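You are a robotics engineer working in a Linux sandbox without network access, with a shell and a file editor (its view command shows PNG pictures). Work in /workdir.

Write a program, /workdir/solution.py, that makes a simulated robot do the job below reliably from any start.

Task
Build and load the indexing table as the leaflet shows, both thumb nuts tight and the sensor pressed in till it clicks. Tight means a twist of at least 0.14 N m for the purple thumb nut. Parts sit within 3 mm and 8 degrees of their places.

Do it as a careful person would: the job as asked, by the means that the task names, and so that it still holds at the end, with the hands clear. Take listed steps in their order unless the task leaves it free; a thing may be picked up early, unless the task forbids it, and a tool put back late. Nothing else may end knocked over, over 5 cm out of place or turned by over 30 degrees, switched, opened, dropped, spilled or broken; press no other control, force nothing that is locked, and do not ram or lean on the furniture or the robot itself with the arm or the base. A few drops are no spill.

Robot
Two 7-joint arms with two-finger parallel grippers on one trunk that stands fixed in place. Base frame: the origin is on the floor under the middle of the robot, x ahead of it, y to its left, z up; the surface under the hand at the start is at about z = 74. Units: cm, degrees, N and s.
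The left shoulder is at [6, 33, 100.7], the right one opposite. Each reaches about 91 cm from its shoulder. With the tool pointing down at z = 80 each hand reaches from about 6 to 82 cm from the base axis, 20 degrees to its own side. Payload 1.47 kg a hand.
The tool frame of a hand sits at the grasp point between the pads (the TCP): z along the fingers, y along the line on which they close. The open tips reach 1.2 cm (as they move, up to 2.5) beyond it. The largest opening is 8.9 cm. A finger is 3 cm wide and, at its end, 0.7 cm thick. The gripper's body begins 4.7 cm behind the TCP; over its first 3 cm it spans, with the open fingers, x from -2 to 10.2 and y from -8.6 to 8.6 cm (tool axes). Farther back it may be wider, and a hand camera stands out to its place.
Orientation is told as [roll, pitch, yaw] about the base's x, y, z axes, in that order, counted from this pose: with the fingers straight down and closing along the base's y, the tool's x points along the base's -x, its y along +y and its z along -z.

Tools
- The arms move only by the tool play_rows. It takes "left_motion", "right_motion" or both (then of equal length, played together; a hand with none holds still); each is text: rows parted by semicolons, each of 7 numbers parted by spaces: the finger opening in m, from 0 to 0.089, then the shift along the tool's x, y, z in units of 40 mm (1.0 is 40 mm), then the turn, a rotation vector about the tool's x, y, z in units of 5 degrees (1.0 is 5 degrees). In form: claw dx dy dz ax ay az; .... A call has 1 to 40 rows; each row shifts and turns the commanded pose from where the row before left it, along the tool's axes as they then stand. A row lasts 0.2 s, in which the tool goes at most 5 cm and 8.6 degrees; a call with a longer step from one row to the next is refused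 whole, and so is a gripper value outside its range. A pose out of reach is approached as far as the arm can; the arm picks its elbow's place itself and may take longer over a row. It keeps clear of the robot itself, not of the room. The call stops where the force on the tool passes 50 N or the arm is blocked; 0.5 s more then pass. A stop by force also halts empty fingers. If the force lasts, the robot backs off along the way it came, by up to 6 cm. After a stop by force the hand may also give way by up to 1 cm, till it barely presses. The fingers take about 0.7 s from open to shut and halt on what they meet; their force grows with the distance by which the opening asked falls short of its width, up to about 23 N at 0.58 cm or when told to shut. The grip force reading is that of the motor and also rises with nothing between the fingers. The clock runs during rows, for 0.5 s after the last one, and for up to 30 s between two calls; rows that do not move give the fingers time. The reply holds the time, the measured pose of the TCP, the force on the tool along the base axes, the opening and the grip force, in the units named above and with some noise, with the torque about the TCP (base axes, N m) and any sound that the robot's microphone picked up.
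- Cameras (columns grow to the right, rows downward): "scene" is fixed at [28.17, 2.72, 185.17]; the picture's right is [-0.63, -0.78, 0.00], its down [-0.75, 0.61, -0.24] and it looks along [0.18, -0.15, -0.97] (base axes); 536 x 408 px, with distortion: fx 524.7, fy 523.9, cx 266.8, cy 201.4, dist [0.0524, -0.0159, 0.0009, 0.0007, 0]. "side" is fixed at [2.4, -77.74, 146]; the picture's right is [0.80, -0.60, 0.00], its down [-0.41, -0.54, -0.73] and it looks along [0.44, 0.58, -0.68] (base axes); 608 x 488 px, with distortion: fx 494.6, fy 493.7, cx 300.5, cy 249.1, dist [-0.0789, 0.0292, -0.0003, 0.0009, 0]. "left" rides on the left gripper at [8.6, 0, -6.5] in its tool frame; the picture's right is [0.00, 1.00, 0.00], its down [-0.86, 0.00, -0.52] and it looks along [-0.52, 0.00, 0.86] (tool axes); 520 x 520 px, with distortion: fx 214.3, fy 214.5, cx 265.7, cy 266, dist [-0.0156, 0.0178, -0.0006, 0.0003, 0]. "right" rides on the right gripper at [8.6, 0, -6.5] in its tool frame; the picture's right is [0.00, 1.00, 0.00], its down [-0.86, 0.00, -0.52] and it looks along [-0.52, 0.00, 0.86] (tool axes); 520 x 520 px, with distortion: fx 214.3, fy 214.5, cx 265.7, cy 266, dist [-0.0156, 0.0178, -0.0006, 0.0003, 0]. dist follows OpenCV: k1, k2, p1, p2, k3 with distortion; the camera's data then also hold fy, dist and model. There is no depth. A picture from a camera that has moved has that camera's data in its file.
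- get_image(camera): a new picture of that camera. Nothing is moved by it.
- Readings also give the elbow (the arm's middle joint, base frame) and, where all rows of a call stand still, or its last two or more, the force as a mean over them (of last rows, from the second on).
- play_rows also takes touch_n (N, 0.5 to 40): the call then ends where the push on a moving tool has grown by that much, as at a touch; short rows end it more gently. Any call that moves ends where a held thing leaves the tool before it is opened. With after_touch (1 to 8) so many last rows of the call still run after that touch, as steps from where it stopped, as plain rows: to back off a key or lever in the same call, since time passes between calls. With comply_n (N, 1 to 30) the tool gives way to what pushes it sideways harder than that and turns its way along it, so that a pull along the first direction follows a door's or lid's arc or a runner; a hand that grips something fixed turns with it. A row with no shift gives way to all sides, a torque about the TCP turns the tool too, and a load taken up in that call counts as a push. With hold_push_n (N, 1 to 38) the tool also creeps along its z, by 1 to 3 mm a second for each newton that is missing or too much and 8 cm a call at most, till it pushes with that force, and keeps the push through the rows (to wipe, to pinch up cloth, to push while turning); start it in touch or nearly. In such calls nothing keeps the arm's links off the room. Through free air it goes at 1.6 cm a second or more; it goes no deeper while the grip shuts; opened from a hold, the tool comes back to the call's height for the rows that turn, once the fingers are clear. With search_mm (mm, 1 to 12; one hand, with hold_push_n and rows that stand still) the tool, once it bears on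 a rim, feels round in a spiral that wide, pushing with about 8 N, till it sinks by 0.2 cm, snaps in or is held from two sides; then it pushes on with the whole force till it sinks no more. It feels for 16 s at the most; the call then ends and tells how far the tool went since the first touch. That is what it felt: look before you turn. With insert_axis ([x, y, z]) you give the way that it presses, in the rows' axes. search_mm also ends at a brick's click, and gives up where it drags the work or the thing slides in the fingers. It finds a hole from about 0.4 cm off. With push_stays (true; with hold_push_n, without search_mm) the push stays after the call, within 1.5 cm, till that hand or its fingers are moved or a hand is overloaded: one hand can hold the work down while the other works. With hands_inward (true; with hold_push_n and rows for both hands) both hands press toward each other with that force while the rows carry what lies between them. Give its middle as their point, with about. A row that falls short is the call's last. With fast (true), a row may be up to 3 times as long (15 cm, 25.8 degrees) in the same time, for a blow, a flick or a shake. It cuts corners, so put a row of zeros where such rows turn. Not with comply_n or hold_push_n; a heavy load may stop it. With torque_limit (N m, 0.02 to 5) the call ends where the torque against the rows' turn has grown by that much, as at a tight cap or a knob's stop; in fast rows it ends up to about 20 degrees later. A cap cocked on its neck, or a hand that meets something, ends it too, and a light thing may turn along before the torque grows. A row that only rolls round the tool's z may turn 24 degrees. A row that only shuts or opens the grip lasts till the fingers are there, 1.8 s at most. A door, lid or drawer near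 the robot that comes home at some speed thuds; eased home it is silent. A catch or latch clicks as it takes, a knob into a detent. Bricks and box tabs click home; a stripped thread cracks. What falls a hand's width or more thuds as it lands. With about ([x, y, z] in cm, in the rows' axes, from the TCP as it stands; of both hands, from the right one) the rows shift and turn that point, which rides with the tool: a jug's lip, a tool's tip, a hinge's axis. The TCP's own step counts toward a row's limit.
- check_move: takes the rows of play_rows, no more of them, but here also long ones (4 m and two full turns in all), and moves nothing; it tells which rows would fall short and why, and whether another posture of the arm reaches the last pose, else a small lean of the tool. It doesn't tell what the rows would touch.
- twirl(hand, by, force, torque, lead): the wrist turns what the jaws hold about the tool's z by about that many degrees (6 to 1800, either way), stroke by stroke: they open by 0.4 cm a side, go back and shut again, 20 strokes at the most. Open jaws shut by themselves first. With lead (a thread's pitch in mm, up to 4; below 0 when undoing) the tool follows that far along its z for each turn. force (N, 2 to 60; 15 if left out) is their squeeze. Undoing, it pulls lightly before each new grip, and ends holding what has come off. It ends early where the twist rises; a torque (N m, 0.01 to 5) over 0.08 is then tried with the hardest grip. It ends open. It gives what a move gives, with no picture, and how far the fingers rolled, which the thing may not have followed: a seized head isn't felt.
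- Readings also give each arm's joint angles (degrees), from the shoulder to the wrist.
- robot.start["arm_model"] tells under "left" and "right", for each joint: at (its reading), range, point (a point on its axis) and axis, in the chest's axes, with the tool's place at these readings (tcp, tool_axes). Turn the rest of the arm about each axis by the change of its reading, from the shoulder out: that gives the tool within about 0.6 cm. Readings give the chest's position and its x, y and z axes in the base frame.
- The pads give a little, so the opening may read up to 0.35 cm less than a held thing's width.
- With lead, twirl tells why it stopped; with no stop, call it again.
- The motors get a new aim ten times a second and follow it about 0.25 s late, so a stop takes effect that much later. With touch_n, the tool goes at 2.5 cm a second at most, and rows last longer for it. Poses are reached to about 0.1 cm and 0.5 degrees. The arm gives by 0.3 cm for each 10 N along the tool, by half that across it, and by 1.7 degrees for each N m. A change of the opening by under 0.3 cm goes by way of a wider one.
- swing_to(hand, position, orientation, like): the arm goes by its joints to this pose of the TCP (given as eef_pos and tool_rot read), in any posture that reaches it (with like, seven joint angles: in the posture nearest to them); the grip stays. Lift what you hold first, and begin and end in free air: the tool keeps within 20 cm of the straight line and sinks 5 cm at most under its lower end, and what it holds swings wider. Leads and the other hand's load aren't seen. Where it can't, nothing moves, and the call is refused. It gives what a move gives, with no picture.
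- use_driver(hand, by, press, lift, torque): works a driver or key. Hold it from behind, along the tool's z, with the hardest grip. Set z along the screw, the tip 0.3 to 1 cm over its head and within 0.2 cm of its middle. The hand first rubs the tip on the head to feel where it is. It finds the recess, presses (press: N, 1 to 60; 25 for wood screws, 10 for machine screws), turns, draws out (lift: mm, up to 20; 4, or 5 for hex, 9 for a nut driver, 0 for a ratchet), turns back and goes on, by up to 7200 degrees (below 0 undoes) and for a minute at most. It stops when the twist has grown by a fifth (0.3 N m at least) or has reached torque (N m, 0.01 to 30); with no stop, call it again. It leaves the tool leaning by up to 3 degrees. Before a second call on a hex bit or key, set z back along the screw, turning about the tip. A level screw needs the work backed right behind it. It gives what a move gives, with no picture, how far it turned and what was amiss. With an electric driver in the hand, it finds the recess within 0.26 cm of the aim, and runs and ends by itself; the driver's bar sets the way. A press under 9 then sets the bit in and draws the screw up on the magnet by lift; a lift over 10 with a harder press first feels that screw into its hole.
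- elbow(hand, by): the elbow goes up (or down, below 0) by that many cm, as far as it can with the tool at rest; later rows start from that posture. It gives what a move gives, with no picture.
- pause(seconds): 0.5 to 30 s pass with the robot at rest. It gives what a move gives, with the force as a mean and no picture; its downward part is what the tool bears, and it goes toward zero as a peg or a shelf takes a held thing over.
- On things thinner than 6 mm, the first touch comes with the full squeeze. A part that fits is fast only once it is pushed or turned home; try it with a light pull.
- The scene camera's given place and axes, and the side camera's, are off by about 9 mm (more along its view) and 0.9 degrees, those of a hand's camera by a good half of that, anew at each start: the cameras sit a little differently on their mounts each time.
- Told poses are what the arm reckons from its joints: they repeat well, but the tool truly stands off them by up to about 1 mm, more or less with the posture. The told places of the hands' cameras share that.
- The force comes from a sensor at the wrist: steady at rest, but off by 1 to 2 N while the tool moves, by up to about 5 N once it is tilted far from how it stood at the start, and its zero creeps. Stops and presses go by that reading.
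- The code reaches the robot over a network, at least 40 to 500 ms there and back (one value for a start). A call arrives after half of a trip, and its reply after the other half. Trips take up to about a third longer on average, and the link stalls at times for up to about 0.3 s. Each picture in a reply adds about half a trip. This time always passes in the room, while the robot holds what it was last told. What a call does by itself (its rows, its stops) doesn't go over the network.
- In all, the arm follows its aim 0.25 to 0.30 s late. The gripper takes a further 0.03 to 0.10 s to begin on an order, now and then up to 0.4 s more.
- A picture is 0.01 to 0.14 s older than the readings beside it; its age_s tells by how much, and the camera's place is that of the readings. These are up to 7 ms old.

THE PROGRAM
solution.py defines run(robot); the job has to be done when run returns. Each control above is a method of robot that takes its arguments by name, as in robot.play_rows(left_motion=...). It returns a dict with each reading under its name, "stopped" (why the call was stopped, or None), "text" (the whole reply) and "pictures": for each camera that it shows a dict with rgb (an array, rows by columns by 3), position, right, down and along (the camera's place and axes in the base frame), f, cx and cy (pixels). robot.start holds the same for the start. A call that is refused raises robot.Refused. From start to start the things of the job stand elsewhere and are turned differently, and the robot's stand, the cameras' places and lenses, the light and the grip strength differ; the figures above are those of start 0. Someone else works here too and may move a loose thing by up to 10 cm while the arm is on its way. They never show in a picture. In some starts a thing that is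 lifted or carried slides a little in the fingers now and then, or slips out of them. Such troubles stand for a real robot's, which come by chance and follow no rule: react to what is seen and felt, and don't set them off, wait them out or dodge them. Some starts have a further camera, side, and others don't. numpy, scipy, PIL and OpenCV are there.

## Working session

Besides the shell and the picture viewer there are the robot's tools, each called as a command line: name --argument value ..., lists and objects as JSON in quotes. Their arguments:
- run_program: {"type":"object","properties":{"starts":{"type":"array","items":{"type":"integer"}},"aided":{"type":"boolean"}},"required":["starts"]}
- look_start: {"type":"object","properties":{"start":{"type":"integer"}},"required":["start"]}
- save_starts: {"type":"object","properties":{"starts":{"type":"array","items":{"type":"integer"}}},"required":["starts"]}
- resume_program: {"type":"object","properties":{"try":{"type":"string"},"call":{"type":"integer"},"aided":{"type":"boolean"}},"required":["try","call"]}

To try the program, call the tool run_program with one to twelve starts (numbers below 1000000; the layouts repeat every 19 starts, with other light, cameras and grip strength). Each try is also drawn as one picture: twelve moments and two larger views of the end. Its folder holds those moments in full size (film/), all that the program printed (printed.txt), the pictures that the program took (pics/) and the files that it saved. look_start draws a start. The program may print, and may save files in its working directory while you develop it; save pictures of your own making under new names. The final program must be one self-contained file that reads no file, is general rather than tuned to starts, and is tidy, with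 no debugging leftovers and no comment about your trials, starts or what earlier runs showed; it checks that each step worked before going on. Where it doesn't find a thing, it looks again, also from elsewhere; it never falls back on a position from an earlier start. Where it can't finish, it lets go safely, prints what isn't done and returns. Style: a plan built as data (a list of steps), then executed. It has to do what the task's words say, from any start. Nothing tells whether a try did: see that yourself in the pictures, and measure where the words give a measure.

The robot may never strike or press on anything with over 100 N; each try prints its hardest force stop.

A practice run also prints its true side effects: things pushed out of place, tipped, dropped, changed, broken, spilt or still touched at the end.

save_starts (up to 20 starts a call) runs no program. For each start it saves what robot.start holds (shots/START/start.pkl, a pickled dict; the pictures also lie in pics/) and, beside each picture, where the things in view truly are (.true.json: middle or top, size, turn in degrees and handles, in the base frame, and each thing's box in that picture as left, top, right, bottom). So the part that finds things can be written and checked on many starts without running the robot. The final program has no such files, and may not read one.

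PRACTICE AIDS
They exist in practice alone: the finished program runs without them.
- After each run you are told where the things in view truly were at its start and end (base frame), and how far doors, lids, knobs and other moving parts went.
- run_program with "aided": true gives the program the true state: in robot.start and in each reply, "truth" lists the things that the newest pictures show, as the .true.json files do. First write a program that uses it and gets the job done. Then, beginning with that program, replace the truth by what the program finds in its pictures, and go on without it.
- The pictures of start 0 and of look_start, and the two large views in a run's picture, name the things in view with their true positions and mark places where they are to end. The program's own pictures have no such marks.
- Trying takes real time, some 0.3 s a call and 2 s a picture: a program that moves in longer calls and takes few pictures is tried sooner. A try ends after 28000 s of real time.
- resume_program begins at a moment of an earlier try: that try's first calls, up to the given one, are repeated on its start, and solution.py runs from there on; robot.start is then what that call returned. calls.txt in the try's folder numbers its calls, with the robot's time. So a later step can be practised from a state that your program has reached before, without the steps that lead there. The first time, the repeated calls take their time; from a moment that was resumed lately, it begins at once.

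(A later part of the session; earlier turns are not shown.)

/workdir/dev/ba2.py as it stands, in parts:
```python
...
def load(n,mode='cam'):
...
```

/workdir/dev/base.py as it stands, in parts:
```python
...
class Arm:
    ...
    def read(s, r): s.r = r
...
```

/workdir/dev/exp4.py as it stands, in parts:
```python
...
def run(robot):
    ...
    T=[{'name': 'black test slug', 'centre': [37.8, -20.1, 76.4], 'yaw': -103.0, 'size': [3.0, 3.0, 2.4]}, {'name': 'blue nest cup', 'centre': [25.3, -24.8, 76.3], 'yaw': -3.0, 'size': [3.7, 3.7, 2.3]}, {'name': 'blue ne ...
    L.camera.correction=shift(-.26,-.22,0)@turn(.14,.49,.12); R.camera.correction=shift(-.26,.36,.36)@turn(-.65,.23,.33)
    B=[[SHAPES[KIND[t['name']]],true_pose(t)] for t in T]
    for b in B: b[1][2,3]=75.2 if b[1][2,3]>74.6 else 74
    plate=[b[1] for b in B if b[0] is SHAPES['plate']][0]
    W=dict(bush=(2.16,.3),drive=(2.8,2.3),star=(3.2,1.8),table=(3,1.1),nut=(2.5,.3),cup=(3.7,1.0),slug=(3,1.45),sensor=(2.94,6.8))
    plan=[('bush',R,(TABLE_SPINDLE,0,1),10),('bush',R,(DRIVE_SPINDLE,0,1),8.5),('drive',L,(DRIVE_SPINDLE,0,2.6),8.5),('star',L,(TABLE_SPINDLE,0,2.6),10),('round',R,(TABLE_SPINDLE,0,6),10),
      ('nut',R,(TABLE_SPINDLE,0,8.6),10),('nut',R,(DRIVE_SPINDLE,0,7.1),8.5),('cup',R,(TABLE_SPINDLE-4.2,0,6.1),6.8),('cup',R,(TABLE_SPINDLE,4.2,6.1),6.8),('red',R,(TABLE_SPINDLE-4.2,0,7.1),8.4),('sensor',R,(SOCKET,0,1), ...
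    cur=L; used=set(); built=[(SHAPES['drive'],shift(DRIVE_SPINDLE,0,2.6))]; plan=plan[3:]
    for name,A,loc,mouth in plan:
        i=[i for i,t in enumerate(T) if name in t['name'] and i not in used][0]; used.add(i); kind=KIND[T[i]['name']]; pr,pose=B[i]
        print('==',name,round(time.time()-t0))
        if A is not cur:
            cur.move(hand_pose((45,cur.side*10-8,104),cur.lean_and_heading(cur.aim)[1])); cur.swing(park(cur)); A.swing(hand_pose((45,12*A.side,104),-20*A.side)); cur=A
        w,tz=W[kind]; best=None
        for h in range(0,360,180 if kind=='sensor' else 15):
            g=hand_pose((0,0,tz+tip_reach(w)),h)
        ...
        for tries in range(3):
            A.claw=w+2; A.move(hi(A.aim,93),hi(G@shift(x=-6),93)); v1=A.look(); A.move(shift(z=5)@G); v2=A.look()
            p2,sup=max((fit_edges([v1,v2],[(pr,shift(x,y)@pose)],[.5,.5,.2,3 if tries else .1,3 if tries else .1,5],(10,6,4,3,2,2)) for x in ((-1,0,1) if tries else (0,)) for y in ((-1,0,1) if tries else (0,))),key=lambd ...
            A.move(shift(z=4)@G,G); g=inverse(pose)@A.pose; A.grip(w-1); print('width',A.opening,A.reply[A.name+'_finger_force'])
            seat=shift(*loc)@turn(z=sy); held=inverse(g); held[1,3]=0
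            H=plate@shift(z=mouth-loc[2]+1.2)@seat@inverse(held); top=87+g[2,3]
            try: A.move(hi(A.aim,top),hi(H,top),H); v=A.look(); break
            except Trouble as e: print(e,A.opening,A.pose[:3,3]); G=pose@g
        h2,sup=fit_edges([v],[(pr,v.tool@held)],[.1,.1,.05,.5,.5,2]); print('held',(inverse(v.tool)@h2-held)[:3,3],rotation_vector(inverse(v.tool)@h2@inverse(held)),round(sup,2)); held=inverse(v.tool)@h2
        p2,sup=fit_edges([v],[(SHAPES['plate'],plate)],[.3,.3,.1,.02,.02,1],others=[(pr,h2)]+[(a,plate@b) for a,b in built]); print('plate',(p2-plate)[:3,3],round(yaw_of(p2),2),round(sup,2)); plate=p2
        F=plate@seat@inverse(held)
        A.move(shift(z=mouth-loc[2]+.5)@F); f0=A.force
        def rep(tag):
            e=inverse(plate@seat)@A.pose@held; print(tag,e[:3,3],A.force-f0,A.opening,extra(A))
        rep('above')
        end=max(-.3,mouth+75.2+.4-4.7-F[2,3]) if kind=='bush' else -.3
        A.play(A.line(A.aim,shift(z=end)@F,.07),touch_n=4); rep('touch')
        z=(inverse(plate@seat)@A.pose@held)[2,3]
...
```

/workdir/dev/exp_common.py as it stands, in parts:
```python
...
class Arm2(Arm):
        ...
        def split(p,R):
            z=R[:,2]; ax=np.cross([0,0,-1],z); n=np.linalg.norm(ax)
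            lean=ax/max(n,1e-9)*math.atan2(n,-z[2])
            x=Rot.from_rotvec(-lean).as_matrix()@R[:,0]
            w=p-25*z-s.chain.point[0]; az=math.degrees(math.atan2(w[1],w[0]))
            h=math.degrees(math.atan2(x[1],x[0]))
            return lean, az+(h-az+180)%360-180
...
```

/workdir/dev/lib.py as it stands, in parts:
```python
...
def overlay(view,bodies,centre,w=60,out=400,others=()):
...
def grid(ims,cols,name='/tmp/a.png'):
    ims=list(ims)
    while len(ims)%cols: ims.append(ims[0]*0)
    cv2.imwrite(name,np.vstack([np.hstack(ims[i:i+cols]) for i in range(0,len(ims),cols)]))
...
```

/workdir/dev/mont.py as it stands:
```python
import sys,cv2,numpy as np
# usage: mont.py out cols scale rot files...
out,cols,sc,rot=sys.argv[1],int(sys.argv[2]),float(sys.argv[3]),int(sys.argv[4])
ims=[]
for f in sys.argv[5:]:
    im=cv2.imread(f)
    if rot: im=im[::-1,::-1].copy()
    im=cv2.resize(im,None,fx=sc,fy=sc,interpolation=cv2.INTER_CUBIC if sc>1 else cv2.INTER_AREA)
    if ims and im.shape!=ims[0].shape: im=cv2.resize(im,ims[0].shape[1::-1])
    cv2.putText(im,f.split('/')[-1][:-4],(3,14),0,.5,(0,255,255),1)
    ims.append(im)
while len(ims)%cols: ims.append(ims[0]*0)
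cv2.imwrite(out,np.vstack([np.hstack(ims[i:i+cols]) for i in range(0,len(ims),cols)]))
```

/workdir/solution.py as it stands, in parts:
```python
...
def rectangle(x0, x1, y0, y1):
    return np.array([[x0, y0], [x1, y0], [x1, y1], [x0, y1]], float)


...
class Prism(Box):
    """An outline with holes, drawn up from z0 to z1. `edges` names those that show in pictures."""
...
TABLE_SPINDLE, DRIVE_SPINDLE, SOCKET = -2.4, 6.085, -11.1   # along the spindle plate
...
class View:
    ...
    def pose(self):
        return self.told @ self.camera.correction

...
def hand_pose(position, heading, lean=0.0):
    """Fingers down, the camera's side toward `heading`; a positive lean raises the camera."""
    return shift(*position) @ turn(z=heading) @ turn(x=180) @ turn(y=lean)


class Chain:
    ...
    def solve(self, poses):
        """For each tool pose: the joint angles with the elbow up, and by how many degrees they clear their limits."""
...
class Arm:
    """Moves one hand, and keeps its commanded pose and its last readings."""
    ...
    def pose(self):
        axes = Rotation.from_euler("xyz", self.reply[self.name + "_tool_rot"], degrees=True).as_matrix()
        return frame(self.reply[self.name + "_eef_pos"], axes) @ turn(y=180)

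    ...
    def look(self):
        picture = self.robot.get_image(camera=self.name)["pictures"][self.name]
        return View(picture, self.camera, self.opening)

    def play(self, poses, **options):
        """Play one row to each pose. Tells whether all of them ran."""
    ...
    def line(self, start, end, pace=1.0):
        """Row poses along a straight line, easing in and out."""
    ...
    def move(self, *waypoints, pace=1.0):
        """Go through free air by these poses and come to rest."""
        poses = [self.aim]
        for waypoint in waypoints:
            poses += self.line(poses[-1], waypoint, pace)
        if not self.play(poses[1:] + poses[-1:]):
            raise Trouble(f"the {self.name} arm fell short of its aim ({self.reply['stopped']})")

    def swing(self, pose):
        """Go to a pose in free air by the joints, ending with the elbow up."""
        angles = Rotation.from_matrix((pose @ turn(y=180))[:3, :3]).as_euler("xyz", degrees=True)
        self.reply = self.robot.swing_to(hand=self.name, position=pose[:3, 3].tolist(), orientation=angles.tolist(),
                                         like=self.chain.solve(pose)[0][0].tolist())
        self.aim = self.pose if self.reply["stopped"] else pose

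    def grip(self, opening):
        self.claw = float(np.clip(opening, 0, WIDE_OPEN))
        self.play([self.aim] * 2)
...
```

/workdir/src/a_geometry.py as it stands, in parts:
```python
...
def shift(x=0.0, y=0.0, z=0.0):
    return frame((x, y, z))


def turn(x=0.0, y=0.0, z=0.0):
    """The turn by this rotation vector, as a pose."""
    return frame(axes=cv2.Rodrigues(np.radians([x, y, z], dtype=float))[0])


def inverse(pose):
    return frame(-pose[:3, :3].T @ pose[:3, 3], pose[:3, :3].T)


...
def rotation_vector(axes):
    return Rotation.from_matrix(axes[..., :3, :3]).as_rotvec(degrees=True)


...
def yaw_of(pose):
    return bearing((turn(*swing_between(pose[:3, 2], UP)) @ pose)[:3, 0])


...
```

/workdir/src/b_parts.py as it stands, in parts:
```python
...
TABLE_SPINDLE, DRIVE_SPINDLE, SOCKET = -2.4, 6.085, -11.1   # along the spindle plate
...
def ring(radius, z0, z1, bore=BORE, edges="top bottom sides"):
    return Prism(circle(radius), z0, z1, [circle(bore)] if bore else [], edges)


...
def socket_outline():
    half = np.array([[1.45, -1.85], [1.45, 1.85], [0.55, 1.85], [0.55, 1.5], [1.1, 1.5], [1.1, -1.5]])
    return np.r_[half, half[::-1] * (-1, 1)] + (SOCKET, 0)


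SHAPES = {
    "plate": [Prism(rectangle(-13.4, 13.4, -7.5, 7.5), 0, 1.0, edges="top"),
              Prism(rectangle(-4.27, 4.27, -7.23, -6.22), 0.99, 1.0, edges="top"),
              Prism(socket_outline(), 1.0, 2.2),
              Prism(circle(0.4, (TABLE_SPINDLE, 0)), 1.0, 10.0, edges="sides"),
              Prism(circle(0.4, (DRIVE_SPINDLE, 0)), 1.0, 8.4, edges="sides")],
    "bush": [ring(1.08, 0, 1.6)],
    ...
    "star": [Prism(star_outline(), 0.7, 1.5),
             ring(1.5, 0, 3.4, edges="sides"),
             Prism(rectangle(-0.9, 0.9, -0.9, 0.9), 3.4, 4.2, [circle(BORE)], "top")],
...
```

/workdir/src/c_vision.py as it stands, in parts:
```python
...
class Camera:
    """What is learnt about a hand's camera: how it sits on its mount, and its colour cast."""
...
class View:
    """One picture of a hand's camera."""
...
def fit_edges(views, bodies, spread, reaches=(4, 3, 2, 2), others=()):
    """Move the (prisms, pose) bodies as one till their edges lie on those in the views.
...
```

resume_program --try "009_start5" --call 65

```text
start 5: the program crashed; ended at 243 s after 32 calls; force stops 0; side effects: none; picture: runs/011_start5/film.png
truly, at the start (base frame, cm): spindle plate middle [49.1, 0.0, 80.2], turned 97.0 degrees; brass bush middle [40.4, 27.2, 76.0], turned 4.0 degrees; brass bush middle [34.8, -10.4, 76.0], turned 8.0 degrees; orange drive wheel middle [52.4, 35.7, 77.4], turned -144.0 degrees; white star wheel middle [32.8, 39.0, 77.3], turned 12.0 degrees; round table plate middle [47.9, -34.4, 76.5], turned 18.0 degrees; blue nest cup middle [29.0, -2.0, 76.3], turned 179.0 degrees; blue nest cup middle [34.5, -36.6, 76.3], turned -107.0 degrees; blue nest cup middle [25.3, -24.8, 76.3], turned -3.0 degrees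; blue nest cup middle [26.7, -15.3, 76.3], turned 85.0 degrees; red test slug middle [30.6, -27.4, 76.4], turned -117.0 degrees; black test slug middle [37.8, -20.1, 76.4], turned -103.0 degrees; yellow test slug middle [34.1, -1.5, 76.4], turned -167.0 degrees; purple thumb nut middle [28.6, -7.4, 75.9], turned 40.0 degrees; purple thumb nut middle [30.9, 27.7, 75.9], turned 86.0 degrees; green-headed sensor middle [43.2, -17.8, 79.8], turned 53.0 degrees
truly, at the end (base frame, cm): spindle plate middle [49.1, 0.0, 80.2], turned 97.0 degrees; orange drive wheel middle [48.2, 7.1, 80.2], turned 97.0 degrees; white star wheel middle [49.4, -2.4, 80.1], turned -83.0 degrees; round table plate middle [49.3, -2.4, 82.7], turned 96.0 degrees; blue nest cup middle [29.0, -2.0, 76.3], turned 179.0 degrees; blue nest cup middle [34.5, -36.6, 76.3], turned -107.0 degrees; blue nest cup middle [25.3, -24.8, 76.3], turned -3.0 degrees; blue nest cup middle [26.7, -15.3, 76.3], turned 85.0 degrees; red test slug middle [30.6, -27.4, 76.4], turned -117.0 degrees; black test slug middle [37.8, -20.1, 76.4], turned -103.0 degrees; yellow test slug middle [34.1, -1.5, 76.4], turned -167.0 degrees; purple thumb nut middle [28.6, -7.4, 75.9], turned 40.0 degrees; purple thumb nut middle [30.9, 27.7, 75.9], turned 86.0 degrees; green-headed sensor middle [43.2, -17.8, 79.8], turned 53.0 degrees; indexing table board middle [40.7, -1.2, 74.6], turned -92.0 degrees; indexing table leaflet middle [71.4, 9.6, 87.3], turned -90.0 degrees
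== star 0
loose [-0.02 -0.16 -0.08] 0.89
width 3.21 25.1
held [ 0.03 -0.02  0.1 ] [0.81 0.33 0.2 ] 0.74
plate [-0.1  -0.04  0.01] 96.75 0.87
above [0.07 0.13 7.94] [0. 0. 0.] 3.21 time_s: 176.3
touch [-0.    0.05  6.94] [ 0.   0.  -0.1] 3.21 time_s: 178.3 | stopped in row 6 (left hand): the force on the tool changed by as much as was asked; the commanded pose now lies on the row's line, as far along as the tool got
search [-0.06  0.11  0.05] [0.1 0.2 1.4] 3.21 time_s: 185.2 | the left tool went since the first touch: [-0.06, 0.11, -5.53] | stopped in row 5 (left hand): it sank and bears again, or is held from two sides; the commanded pose is now the measured one
seated [-2.37 -0.05  2.59] -179.6 0.74
== round 74
loose [ 0.02 -0.02  0.05] 0.79
width 3.08 27.8
held [ 0.02  0.02 -0.08] [-0.25 -0.5   0.04] 0.23
plate [0.08 0.02 0.03] 97.19 0.78
above [ 0.01 -0.06  4.53] [0. 0. 0.] 3.08 time_s: 217.5
touch [ 0.04 -0.07  1.02] [-0.1  0.1  0. ] 3.08 time_s: 221.2 | stopped in row 15 (right hand): the force on the tool changed by as much as was asked; the commanded pose now lies on the row's line, as far along as the tool got
search [ 0.16 -0.1   0.92] [ 0.9 -1.8  8.1] 3.08 time_s: 238.7 | the right tool went since the first touch: [-0.08, 0.08, -0.09]
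Traceback (most recent call last):
  File "solution.py", line 606, in run
    A.look(); A.grip(w+.8); A.move(hi(A.aim,92)); v=A.look()
                            ~~~~~~^^^^^^^^^^^^^^
  File "solution.py", line 511, in move
    raise Trouble(f"the {self.name} arm fell short of its aim ({self.reply['stopped']})")
<run_path>.Trouble: the right arm fell short of its aim (None)
```

```bash
cd /workdir; python dev/mont.py /tmp/a.png 4 0.8 1 $(ls runs/011_start5/pics/*.png | tail -7) $(ls runs/011_start5/film/*.png | tail -1); ls runs/011_start5/film; tail -8 runs/011_start5/calls.txt
```

```text
00_155s.png
01_164s.png
02_164s.png
03_174s.png
04_185s.png
05_195s.png
06_195s.png
07_206s.png
08_217s.png
09_239s.png
10_239s.png
11_243s.png
90 215.4 s play_rows
91 215.7 s get_image
92 217.5 s play_rows
93 221.2 s play_rows
94 238.7 s play_rows
95 238.9 s get_image
96 241.0 s play_rows
97 242.8 s play_rows
```

View /tmp/a.png

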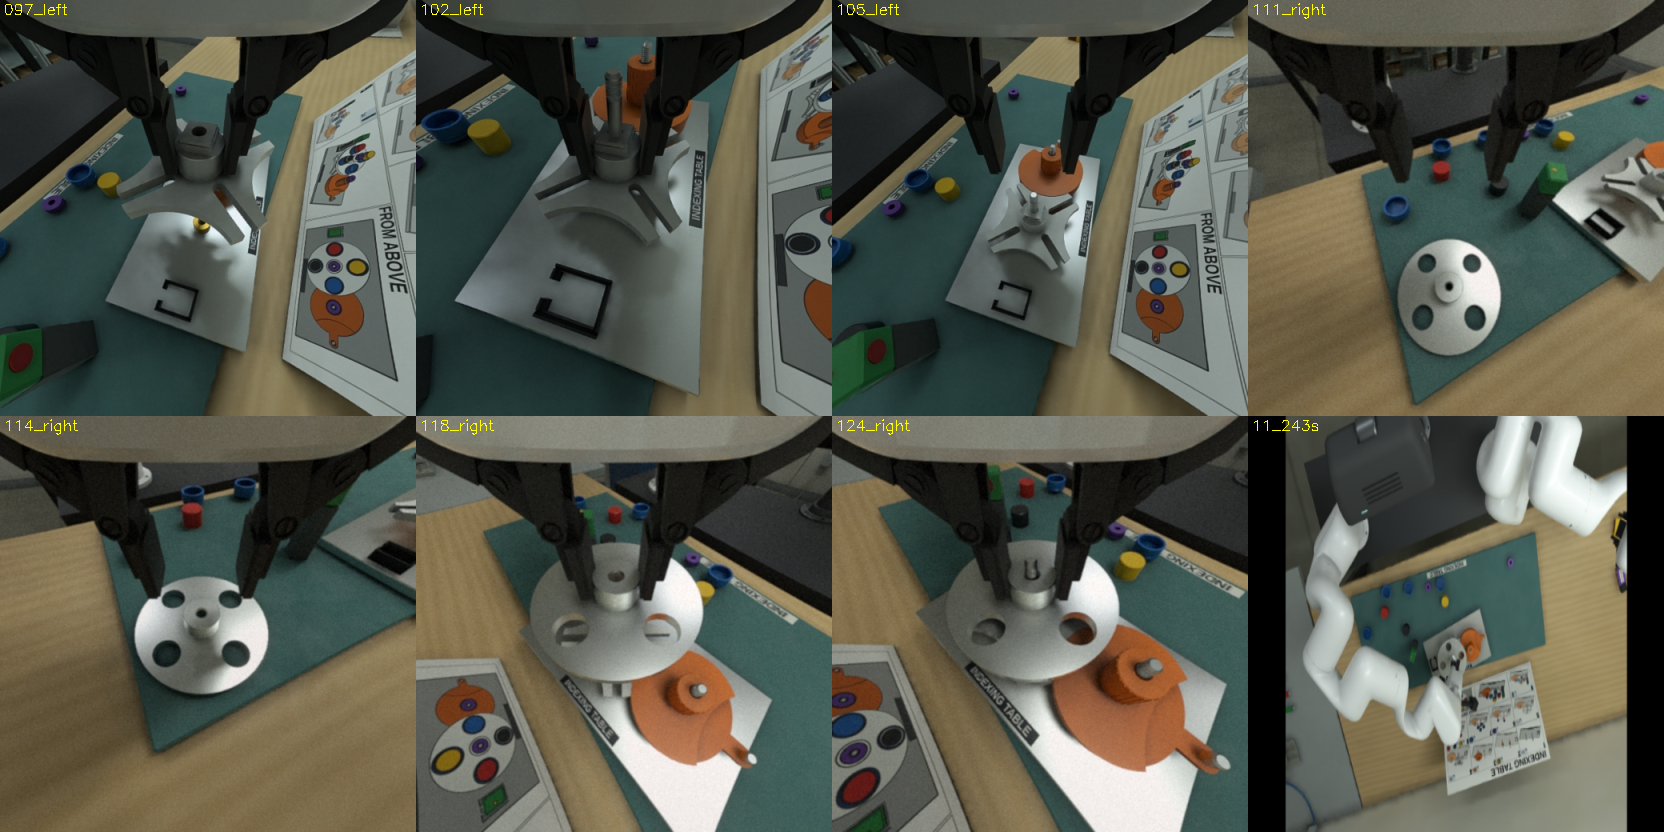

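```bash
cd /workdir/dev; cat >> lib.py <<'E'
def load_pic(path,cams,opening=3):
    j=json.load(open(path[:-4]+'.json')); j['rgb']=cv2.imread(path)[:,:,::-1].copy()
    return View(j,cams['left' if 'left' in path else 'right'],opening)
E
cat ../runs/011_start5/pics/118_right.json; cat > t.py <<'E'
from lib import *
cams={'left':Camera(),'right':Camera()}
cams['left'].correction=shift(-.26,-.22,0)@turn(.14,.49,.12); cams['right'].correction=shift(-.26,.36,.36)@turn(-.65,.23,.33)
V={n:load_pic(f'../runs/011_start5/pics/{n}_right.png',cams) for n in (111,114,118,124)}
p,s=fit_edges([V[111],V[114]],[(SHAPES['table'],shift(47.9,-34.4,75.2)@turn(z=18))],[.5,.5,.2,.1,.1,5],(6,4,3,2,2)); print(p[:3,3],yaw_of(p),s)
ims=[]
for n in (118,124):
    v=V[n]; print(v.tool[:3,3])
    held=inverse(shift(z=-5)@V[114].tool)@p
    r=[fit_edges([v],[(SHAPES['table'],shift(z=z)@v.tool@held)],[.3,.3,1,2,2,4],(10,6,4,3,2,2)) for z in (0,-.5,-1,.5)]
    for q,s in r: print((inverse(v.tool)@q-held)[:3,3],q[:3,3],rotation_vector(inverse(v.tool)@q@inverse(held)),s)
    q=max(r,key=lambda r:r[1])[0]
    ims.append(overlay(v,[(SHAPES['table'],q)],q[:3,3],130,700))
grid(ims,2)
E
python t.py
```

```text
{"position": [54.63, 4.36, 96.44], "right": [0.7867, -0.6173, -0.0032], "down": [-0.5271, -0.6743, 0.5171], "along": [-0.3214, -0.4052, -0.8559], "f": 214.3, "cx": 265.7, "cy": 266.0, "fy": 214.5, "dist": [-0.0156, 0.0178, -0.0006, 0.0003, 0], "model": "radial", "age_s": 0.026}[ 47.92 -34.42  75.26] 18.00613305771738 0.7858012749120046
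[49.29 -2.42 89.97]
[-0.08 -0.    0.79] [49.18 -2.48 85.72] [-0.02 -0.07 -0.19] 0.7503877046559859
[-0.08 -0.    0.79] [49.18 -2.48 85.71] [-0.01 -0.07 -0.2 ] 0.7502478157766465
[-0.08 -0.    0.79] [49.18 -2.48 85.71] [-0.02 -0.07 -0.19] 0.7510217585388366
[ 0.12 -0.01 -0.8 ] [49.3  -2.32 87.3 ] [ 1.89 -3.02 -1.2 ] 0.22567146833250487
[49.39 -2.28 85.59]
[-0.17 -0.01  0.71] [49.3  -2.37 81.4 ] [ 0.18 -1.19 -0.25] 0.7467134658594123
[-0.17 -0.01  0.71] [49.3  -2.37 81.4 ] [ 0.19 -1.19 -0.25] 0.7460509167536281
[-0.17 -0.01  0.71] [49.3  -2.37 81.4 ] [ 0.18 -1.2  -0.25] 0.7460968451214498
[-0.05  0.18 -0.27] [49.5  -2.41 82.39] [-5.28 -3.77  0.58] 0.3626016012647929
```

View /tmp/a.png

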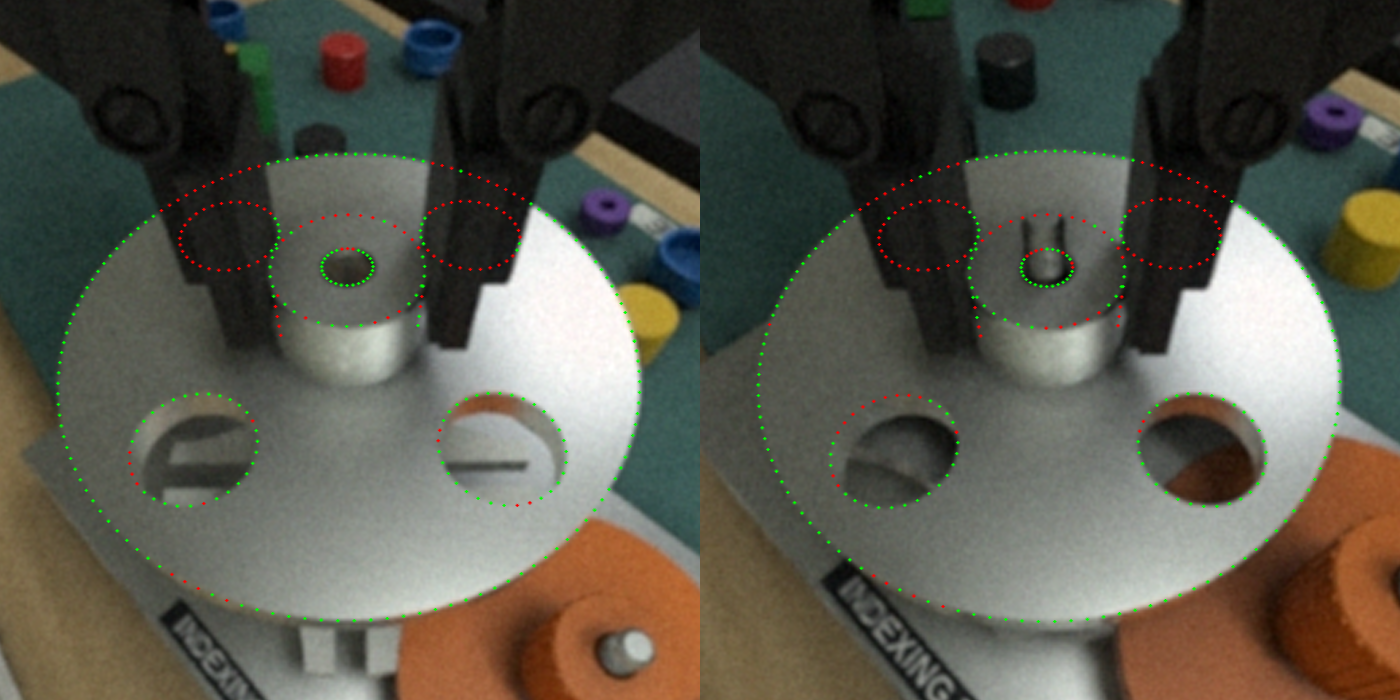

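```bash
cd /workdir; python - <<'E'
s=open('src/b_parts.py').read()
s=s.replace('''0, 1.0, edges="top"),
              Prism(rectangle(-4.27, 4.27, -7.23, -6.22), 0.99, 1.0''','''0, 1.2, edges="top"),
              Prism(rectangle(-4.27, 4.27, -7.23, -6.22), 1.19, 1.2''').replace("socket_outline(), 1.0, 2.2","socket_outline(), 1.2, 2.4").replace("0)), 1.0, 10.0","0)), 1.2, 10.0").replace("0)), 1.0, 8.4","0)), 1.2, 8.5").replace('ring(1.5, 0, 3.4','ring(1.6, 0, 3.4')
open('src/b_parts.py','w').write(s)
s=open('dev/exp4.py').read()
s=s.replace("cur=L; used=set(); built=[(SHAPES['drive'],shift(DRIVE_SPINDLE,0,2.6))]; plan=plan[3:]","""cur=R; used=set(); built=[(SHAPES['drive'],shift(DRIVE_SPINDLE,0,2.8)),(SHAPES['star'],shift(TABLE_SPINDLE,0,2.8)),(SHAPES['table'],shift(TABLE_SPINDLE,0,6.2))]; plan=[(n,A,(l[0],l[1],l[2]+.2),m+(.2 if n!='nut' else 0)) for n,A,l,m in plan[5:]]
    print(R.joints,R.pose[:3,3],R.chain.solve(R.pose)); R.swing(hand_pose((45,-12,104),20)); print(R.joints)""")
s=s.replace("[.1,.1,.05,.5,.5,2]); print('held'","[.3,.3,1,2,2,4],(10,6,4,3,2,2)); print('held'")
s=s.replace("[.3,.3,.1,.02,.02,1]","[.3,.3,.02,.02,.02,1]")
s=s.replace("A.move(hi(A.aim,92)); v=A.look()","A.aim=A.pose; A.move(hi(A.aim,95)); v=A.look()")
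open('dev/exp4.py','w').write(s)
E
cat src/*.py dev/exp4.py > solution.py
```

```text
(no output)
```

resume_program --try "011_start5" --call 97

```text
start 5: the program crashed; ended at 718 s after 89 calls; force stops 0; side effects: none; picture: runs/012_start5/film.png
truly, at the start (base frame, cm): spindle plate middle [49.1, 0.0, 80.2], turned 97.0 degrees; brass bush middle [40.4, 27.2, 76.0], turned 4.0 degrees; brass bush middle [34.8, -10.4, 76.0], turned 8.0 degrees; orange drive wheel middle [52.4, 35.7, 77.4], turned -144.0 degrees; white star wheel middle [32.8, 39.0, 77.3], turned 12.0 degrees; round table plate middle [47.9, -34.4, 76.5], turned 18.0 degrees; blue nest cup middle [29.0, -2.0, 76.3], turned 179.0 degrees; blue nest cup middle [34.5, -36.6, 76.3], turned -107.0 degrees; blue nest cup middle [25.3, -24.8, 76.3], turned -3.0 degrees; blue nest cup middle [26.7, -15.3, 76.3], turned 85.0 degrees; red test slug middle [30.6, -27.4, 76.4], turned -117.0 degrees; black test slug middle [37.8, -20.1, 76.4], turned -103.0 degrees; yellow test slug middle [34.1, -1.5, 76.4], turned -167.0 degrees; purple thumb nut middle [28.6, -7.4, 75.9], turned 40.0 degrees; purple thumb nut middle [30.9, 27.7, 75.9], turned 86.0 degrees; green-headed sensor middle [43.2, -17.8, 79.8], turned 53.0 degrees
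truly, at the end (base frame, cm): spindle plate middle [49.1, 0.0, 80.2], turned 97.0 degrees; brass bush middle [49.4, -2.4, 77.2], turned -28.0 degrees; orange drive wheel middle [48.2, 7.1, 80.2], turned 99.0 degrees; white star wheel middle [49.4, -2.4, 80.1], turned -82.0 degrees; round table plate middle [49.4, -2.4, 82.7], turned 99.0 degrees; blue nest cup middle [29.0, -2.0, 76.3], turned 179.0 degrees; blue nest cup middle [34.5, -36.6, 76.3], turned -107.0 degrees; blue nest cup middle [50.0, -6.5, 82.6], turned 100.0 degrees; blue nest cup middle [45.2, -3.0, 82.6], turned 66.0 degrees; red test slug middle [50.0, -6.4, 83.8], turned -8.0 degrees; black test slug middle [37.8, -20.1, 76.4], turned -103.0 degrees; yellow test slug middle [34.1, -1.5, 76.4], turned -167.0 degrees; purple thumb nut middle [49.4, -2.4, 84.8], turned 72.0 degrees; purple thumb nut middle [48.3, 6.1, 83.3], turned -161.0 degrees; green-headed sensor middle [54.6, -14.2, 77.8], turned 7.0 degrees; indexing table board middle [40.7, -1.2, 74.6], turned -92.0 degrees
0.] 3.68 time_s: 633.5
touch [ 0.04 -0.08  0.48] [ 0.  -0.5  1.8] 3.68 time_s: 635.4 | stopped in row 6 (right hand): the force on the tool changed by as much as was asked; the commanded pose now lies on the row's line, as far along as the tool got
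search [-0.23  0.14 -0.29] [ 0.2 -0.3  0.9] 3.68 time_s: 639.8 | the right tool went since the first touch: [-0.14, -0.28, -0.72] | stopped in row 5 (right hand): it sank and bears again, or is held from two sides; the commanded pose is now the measured one
seated [-6.59  0.15  6.12] 0.4 0.68
== cup 807
loose [ 0.03 -0.06 -0.04] 0.66
width 3.68 25.2
held [-0.32 -0.05  0.23] [ 0.49 -0.38  0.33] 0.54
plate [-0.15  0.   -0.03] 97.15 0.62
above [0.06 0.01 1.1 ] [0. 0. 0.] 3.68 time_s: 661.2
touch [0.07 0.01 0.45] [-0.3 -0.1  0.7] 3.68 time_s: 663.1 | stopped in row 6 (right hand): the force on the tool changed by as much as was asked; the commanded pose now lies on the row's line, as far along as the tool got
search [-0.2   0.29 -0.33] [-0.5  0.   0.9] 3.68 time_s: 670.6 | the right tool went since the first touch: [-0.4, -0.16, -0.71] | stopped in row 5 (right hand): it sank and bears again, or is held from two sides; the commanded pose is now the measured one
seated [-2.46  4.29  6.11] -29.8 0.56
== red 860
loose [ 0.01 -0.03 -0.1 ] 0.87
width 2.95 24.0
held [-0.17 -0.    0.08] [-1.08 -0.97  0.58] 0.74
plate [ 0.15 -0.01  0.01] 96.93 0.76
above [ 0.02 -0.06  1.78] [0. 0. 0.] 2.95 time_s: 693.7
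touch [ 0.08 -0.04  0.02] [0.  0.  1.2] 2.95 time_s: 696.3 | stopped in row 9 (right hand): the force on the tool changed by as much as was asked; the commanded pose now lies on the row's line, as far along as the tool got
seated [-6.53 -0.07  7.34] -105.0 0.86
== sensor 888
loose [ 0.02 -0.14 -0.25] 0.43
width 3.0 26.2
the right arm fell short of its aim (None) 3.0 [ 50.62 -10.97  88.51]
Traceback (most recent call last):
  File "solution.py", line 583, in run
    A.claw=w+2; A.move(hi(A.aim,93),hi(G@shift(x=-6),93)); v1=A.look(); A.move(shift(z=5)@G); v2=A.look()
                ~~~~~~^^^^^^^^^^^^^^^^^^^^^^^^^^^^^^^^^^^
  File "solution.py", line 511, in move
    raise Trouble(f"the {self.name} arm fell short of its aim ({self.reply['stopped']})")
<run_path>.Trouble: the right arm fell short of its aim (None)
```

```bash
cd /workdir; head -40 runs/012_start5/printed.txt | cut -c1-420;  python dev/mont.py /tmp/a.png 5 0.7 1 $(ls runs/012_start5/pics/*right.png | head -20); ls runs/012_start5/pics/*right.png | wc -l
```

```text
[ 30.2  14.1   5.4 107.3  -1.5  58.3 -16.4] [49.47 -2.28 91.98] (array([[ 35.19,  14.03,   0.  , 107.41,   0.14,  58.18, -17.58]]), array([38.7]))
[ 26.8  -7.2   1.3 112.8   0.4  74.1   7.8]
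== nut 1
loose [ 0.   -0.02 -0.03] 0.83
width 2.48 26.5
held [-0.37 -0.04  0.26] [-0.18 -0.23  0.07] 0.63
plate [-0.04 -0.08 -0.05] 97.15 0.68
above [ 0.   -0.08  1.74] [0. 0. 0.] 2.48 time_s: 251.8
touch [ 0.07 -0.02  0.93] [0.4 0.3 0.9] 2.48 time_s: 253.7 | stopped in row 5 (right hand): the force on the tool changed by as much as was asked; the commanded pose now lies on the row's line, as far along as the tool got
twirl [0.43 0.12 0.68] [0.5 0.2 0.4] 3.72 time_s: 317.8 | fingers rolled: 1060.0 | strokes: 7
twirl [0.46 0.14 0.42] [0.2 0.1 0.2] 3.77 time_s: 377.3 | fingers rolled: 900.0 | strokes: 6
twirl [0.19 0.42 0.34] [0.2 0.1 0.6] 3.77 time_s: 423.2 | fingers rolled: 488.0 | strokes: 5 | stopped: the twist at the wrist rose to the torque asked for
seated [-2.23 -0.02  8.77] -60.1 0.74
== nut 394
loose [0.04 0.02 0.02] 0.82
width 2.48 24.1
held [-0.19 -0.1   0.14] [ 1.35  0.52 -0.01] 0.66
plate [ 0.03  0.01 -0.01] 97.1 0.85
above [0.02 0.   1.67] [0. 0. 0.] 2.48 time_s: 447.5
touch [-0.06  0.13  0.85] [-1.8  0.6 -0.7] 2.48 time_s: 449.4 | stopped in row 5 (right hand): the force on the tool changed by as much as was asked; the commanded pose now lies on the row's line, as far along as the tool got
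twirl [ 0.23 -0.08  0.43] [-0.2 -0.4  0.2] 3.72 time_s: 513.5 | fingers rolled: 1080.0 | strokes: 7
twirl [ 0.22 -0.03  0.2 ] [ 0.2 -0.2  0.3] 3.72 time_s: 574.9 | fingers rolled: 900.0 | strokes: 6
twirl [0.25 0.18 0.05] [ 0.  -0.4  0.3] 3.77 time_s: 610.6 | fingers rolled: 309.0 | strokes: 4 | stopped: the twist at the wrist rose to the torque asked for
seated [ 6.11 -0.01  7.56] -60.1 0.77
== cup 763
loose [-0.01 -0.05 -0.07] 0.6
width 3.68 27.6
held [-0.26 -0.05  0.21] [ 0.64 -0.11 -0.03] 0.56
plate [0.12 0.02 0.01] 96.94 0.7
above [-0.01  0.03  1.16] [0. 0. 0.] 3.68 time_s: 633.5
touch [ 0.04 -0.08  0.48] [ 0.  -0.5  1.8] 3.68 time_s: 635.4 | stopped in row 6 (right hand): the force on the tool changed by as much as was asked; the commanded pose now lies on the row's line, as far along as the tool got
search [-0.23  0.14 -0.29] [ 0.2 -0.3  0.9] 3.68 time_s: 639.8 | the right tool went since the first touch: [-0.14, -0.28, -0.72] | stopped in row 5 (right hand): it sank and bears again, or is held from two sides; the commanded pose is now the measured one
seated [-6.59  0.15  6.12] 0.4 0.68
== cup 807
loose [ 0.03 -0.06 -0.04] 0.66
width 3.68 25.2
held [-0.32 -0.05  0.23] [ 0.49 -0.38  0.33] 0.54
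plate [-0.15  0.   -0.03] 97.15 0.62
above [0.06 0.01 1.1 ] [0. 0. 0.] 3.68 time_s: 661.2
touch [0.07 0.01 0.45] [-0.3 -0.1  0.7] 3.68 time_s: 663.1 | stopped in row 6 (right hand): the force on the tool changed by as much as was asked; the commanded pose now lies on the row's line, as far along as the tool got
29
```

View /tmp/a.png

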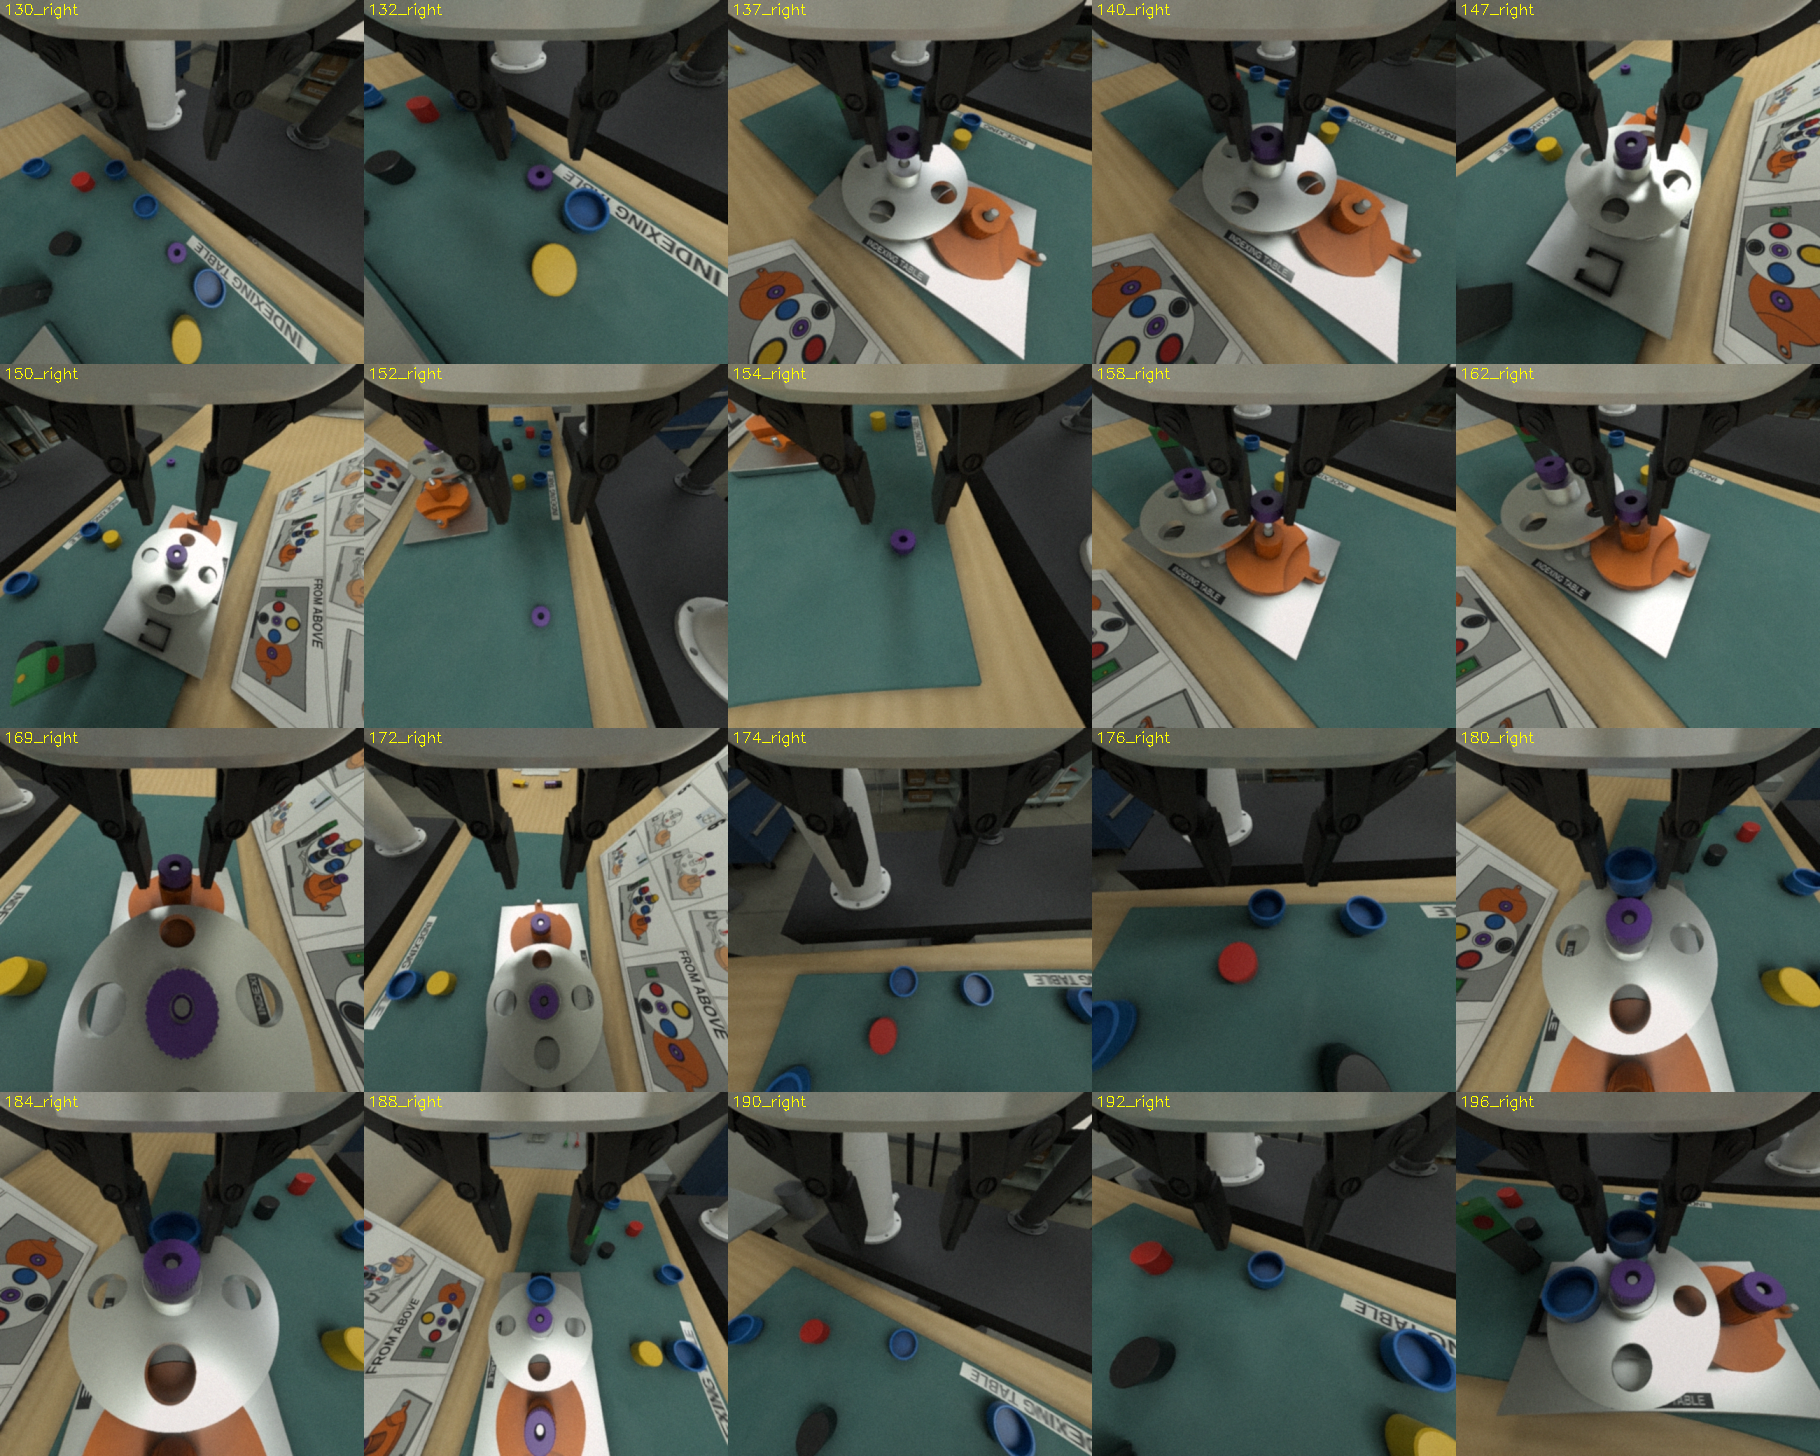

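```bash
cd /workdir; python dev/mont.py /tmp/a.png 3 1 1 $(ls runs/012_start5/pics/*right.png | tail -4) $(ls runs/012_start5/film/*.png | tail -1); tail -9 runs/012_start5/calls.txt; grep twirl runs/012_start5/calls.txt
```

```text
178 700.2 s get_image
179 703.7 s play_rows
180 704.0 s get_image
181 706.0 s play_rows
182 706.3 s get_image
183 708.7 s play_rows
184 710.4 s play_rows
185 714.7 s play_rows
186 717.7 s play_rows
110 317.8 s twirl
111 377.3 s twirl
112 423.2 s twirl
128 513.5 s twirl
129 574.9 s twirl
130 610.6 s twirl
```

View /tmp/a.png

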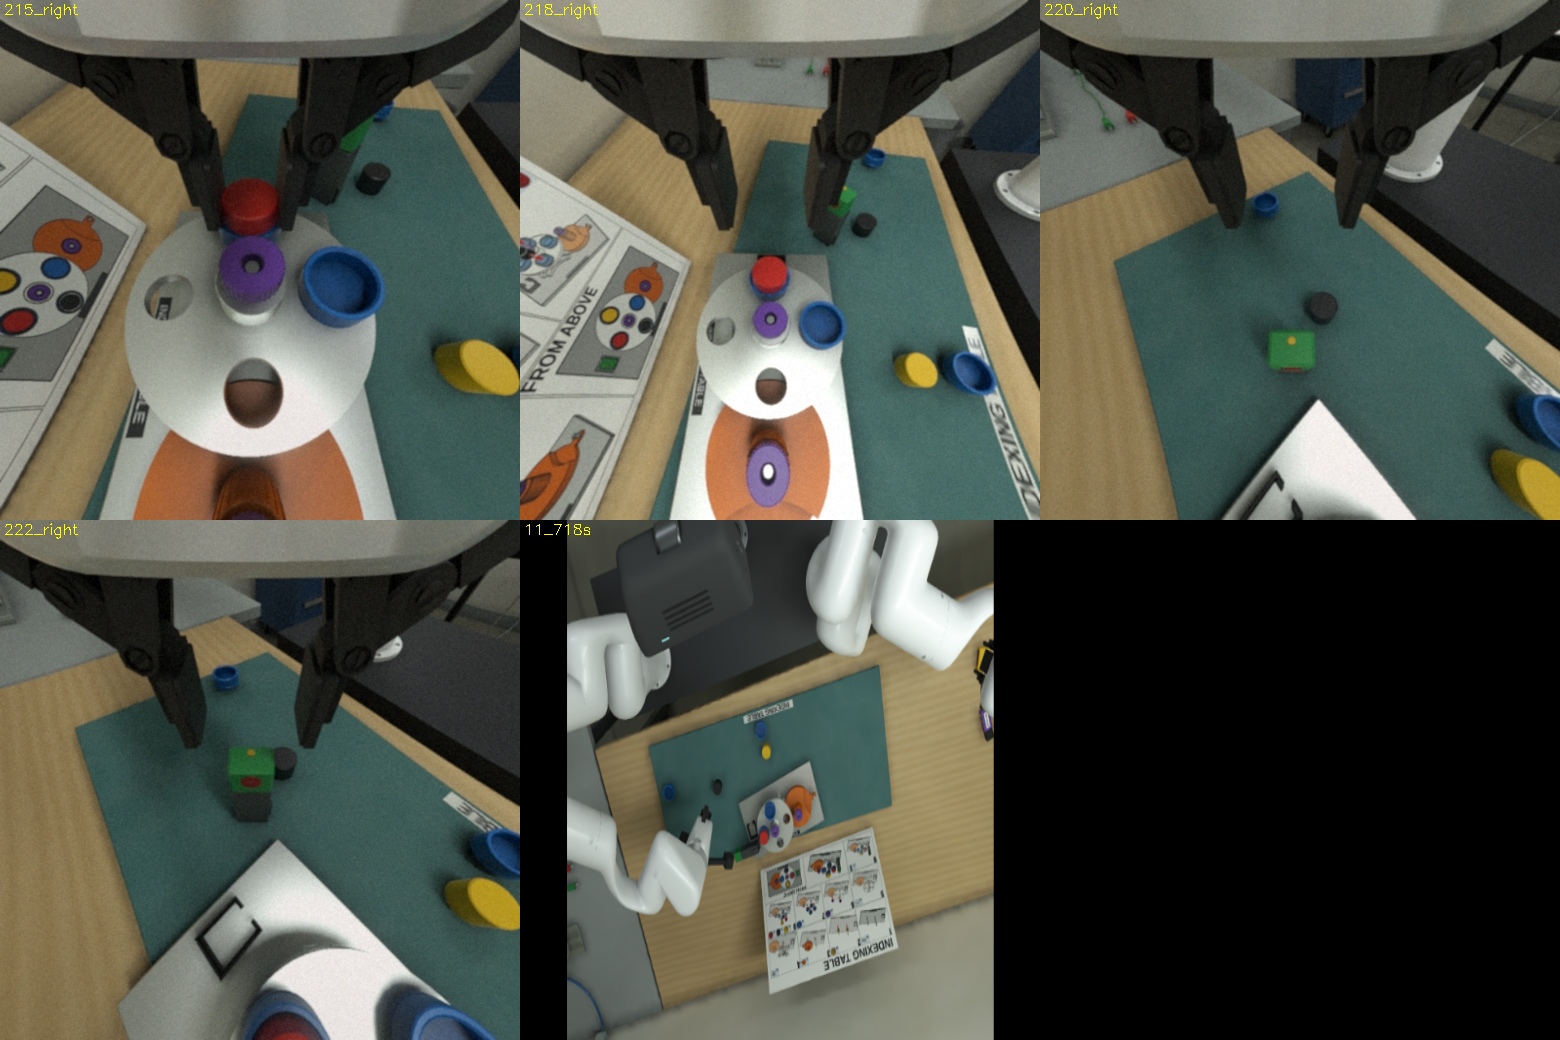

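```bash
cd /workdir; cat > dev/exp5.py <<'E'
np.set_printoptions(precision=2,suppress=True,linewidth=170)
def extra(A):
    return ' | '.join(l for l in A.reply['text'].split('\n') if not l.startswith(('left_','right_','chest','left joints','right joints')))
def run(robot):
    A=Arm(robot,'right'); A.claw=2.0; A.camera.correction=shift(-.26,.36,.36)@turn(-.65,.23,.33)
    print(A.reply['right_tool_rot'],A.pose[:3,3])
    plate=shift(49.1,0,75.2)@turn(z=97)
    A.swing(plate@hand_pose((SOCKET,0,13.3),0)); print(extra(A),A.reply['right_tool_rot'],A.pose[:3,3]-A.aim[:3,3])
    v=A.look(); held=inverse(hand_pose((0,0,6.8+2.47),0))
    h2,sup=fit_edges([v],[(SHAPES['sensor'],v.tool@held)],[.05,.05,1,1,1,1],(10,6,4,3,2,2)); print('held',(inverse(v.tool)@h2-held)[:3,3],rotation_vector(inverse(v.tool)@h2@inverse(held)),sup)
    f0=A.force
    def rep(tag):
        e=inverse(plate@shift(SOCKET,0,1.2))@A.pose@held; print(tag,e[:3,3],rotation_vector(e),A.force-f0,A.reply['right_torque'],A.opening,extra(A),[k for k in A.reply if not k.startswith(('left','right','chest'))])
    A.play(A.line(A.aim,shift(z=-3.5)@A.aim,.07),touch_n=3); rep('touch'); A.look()
    A.play([A.aim]*5,hold_push_n=8,search_mm=3); rep('search'); A.look()
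    A.play([A.aim]*10,hold_push_n=15); rep('push'); A.look()
    A.play([A.aim]*10,hold_push_n=25); rep('push'); A.look()
    A.play(A.line(A.aim,shift(z=.7)@A.aim,.07)); rep('relax')
    A.play(A.line(A.aim,shift(z=1)@A.aim,.03),touch_n=3); rep('pull'); A.look()
    A.grip(4.5); rep('open'); A.play(A.line(A.aim,shift(z=6)@A.aim)); A.look()
E
cat src/*.py dev/exp5.py > solution.py
```

```text
(no output)
```

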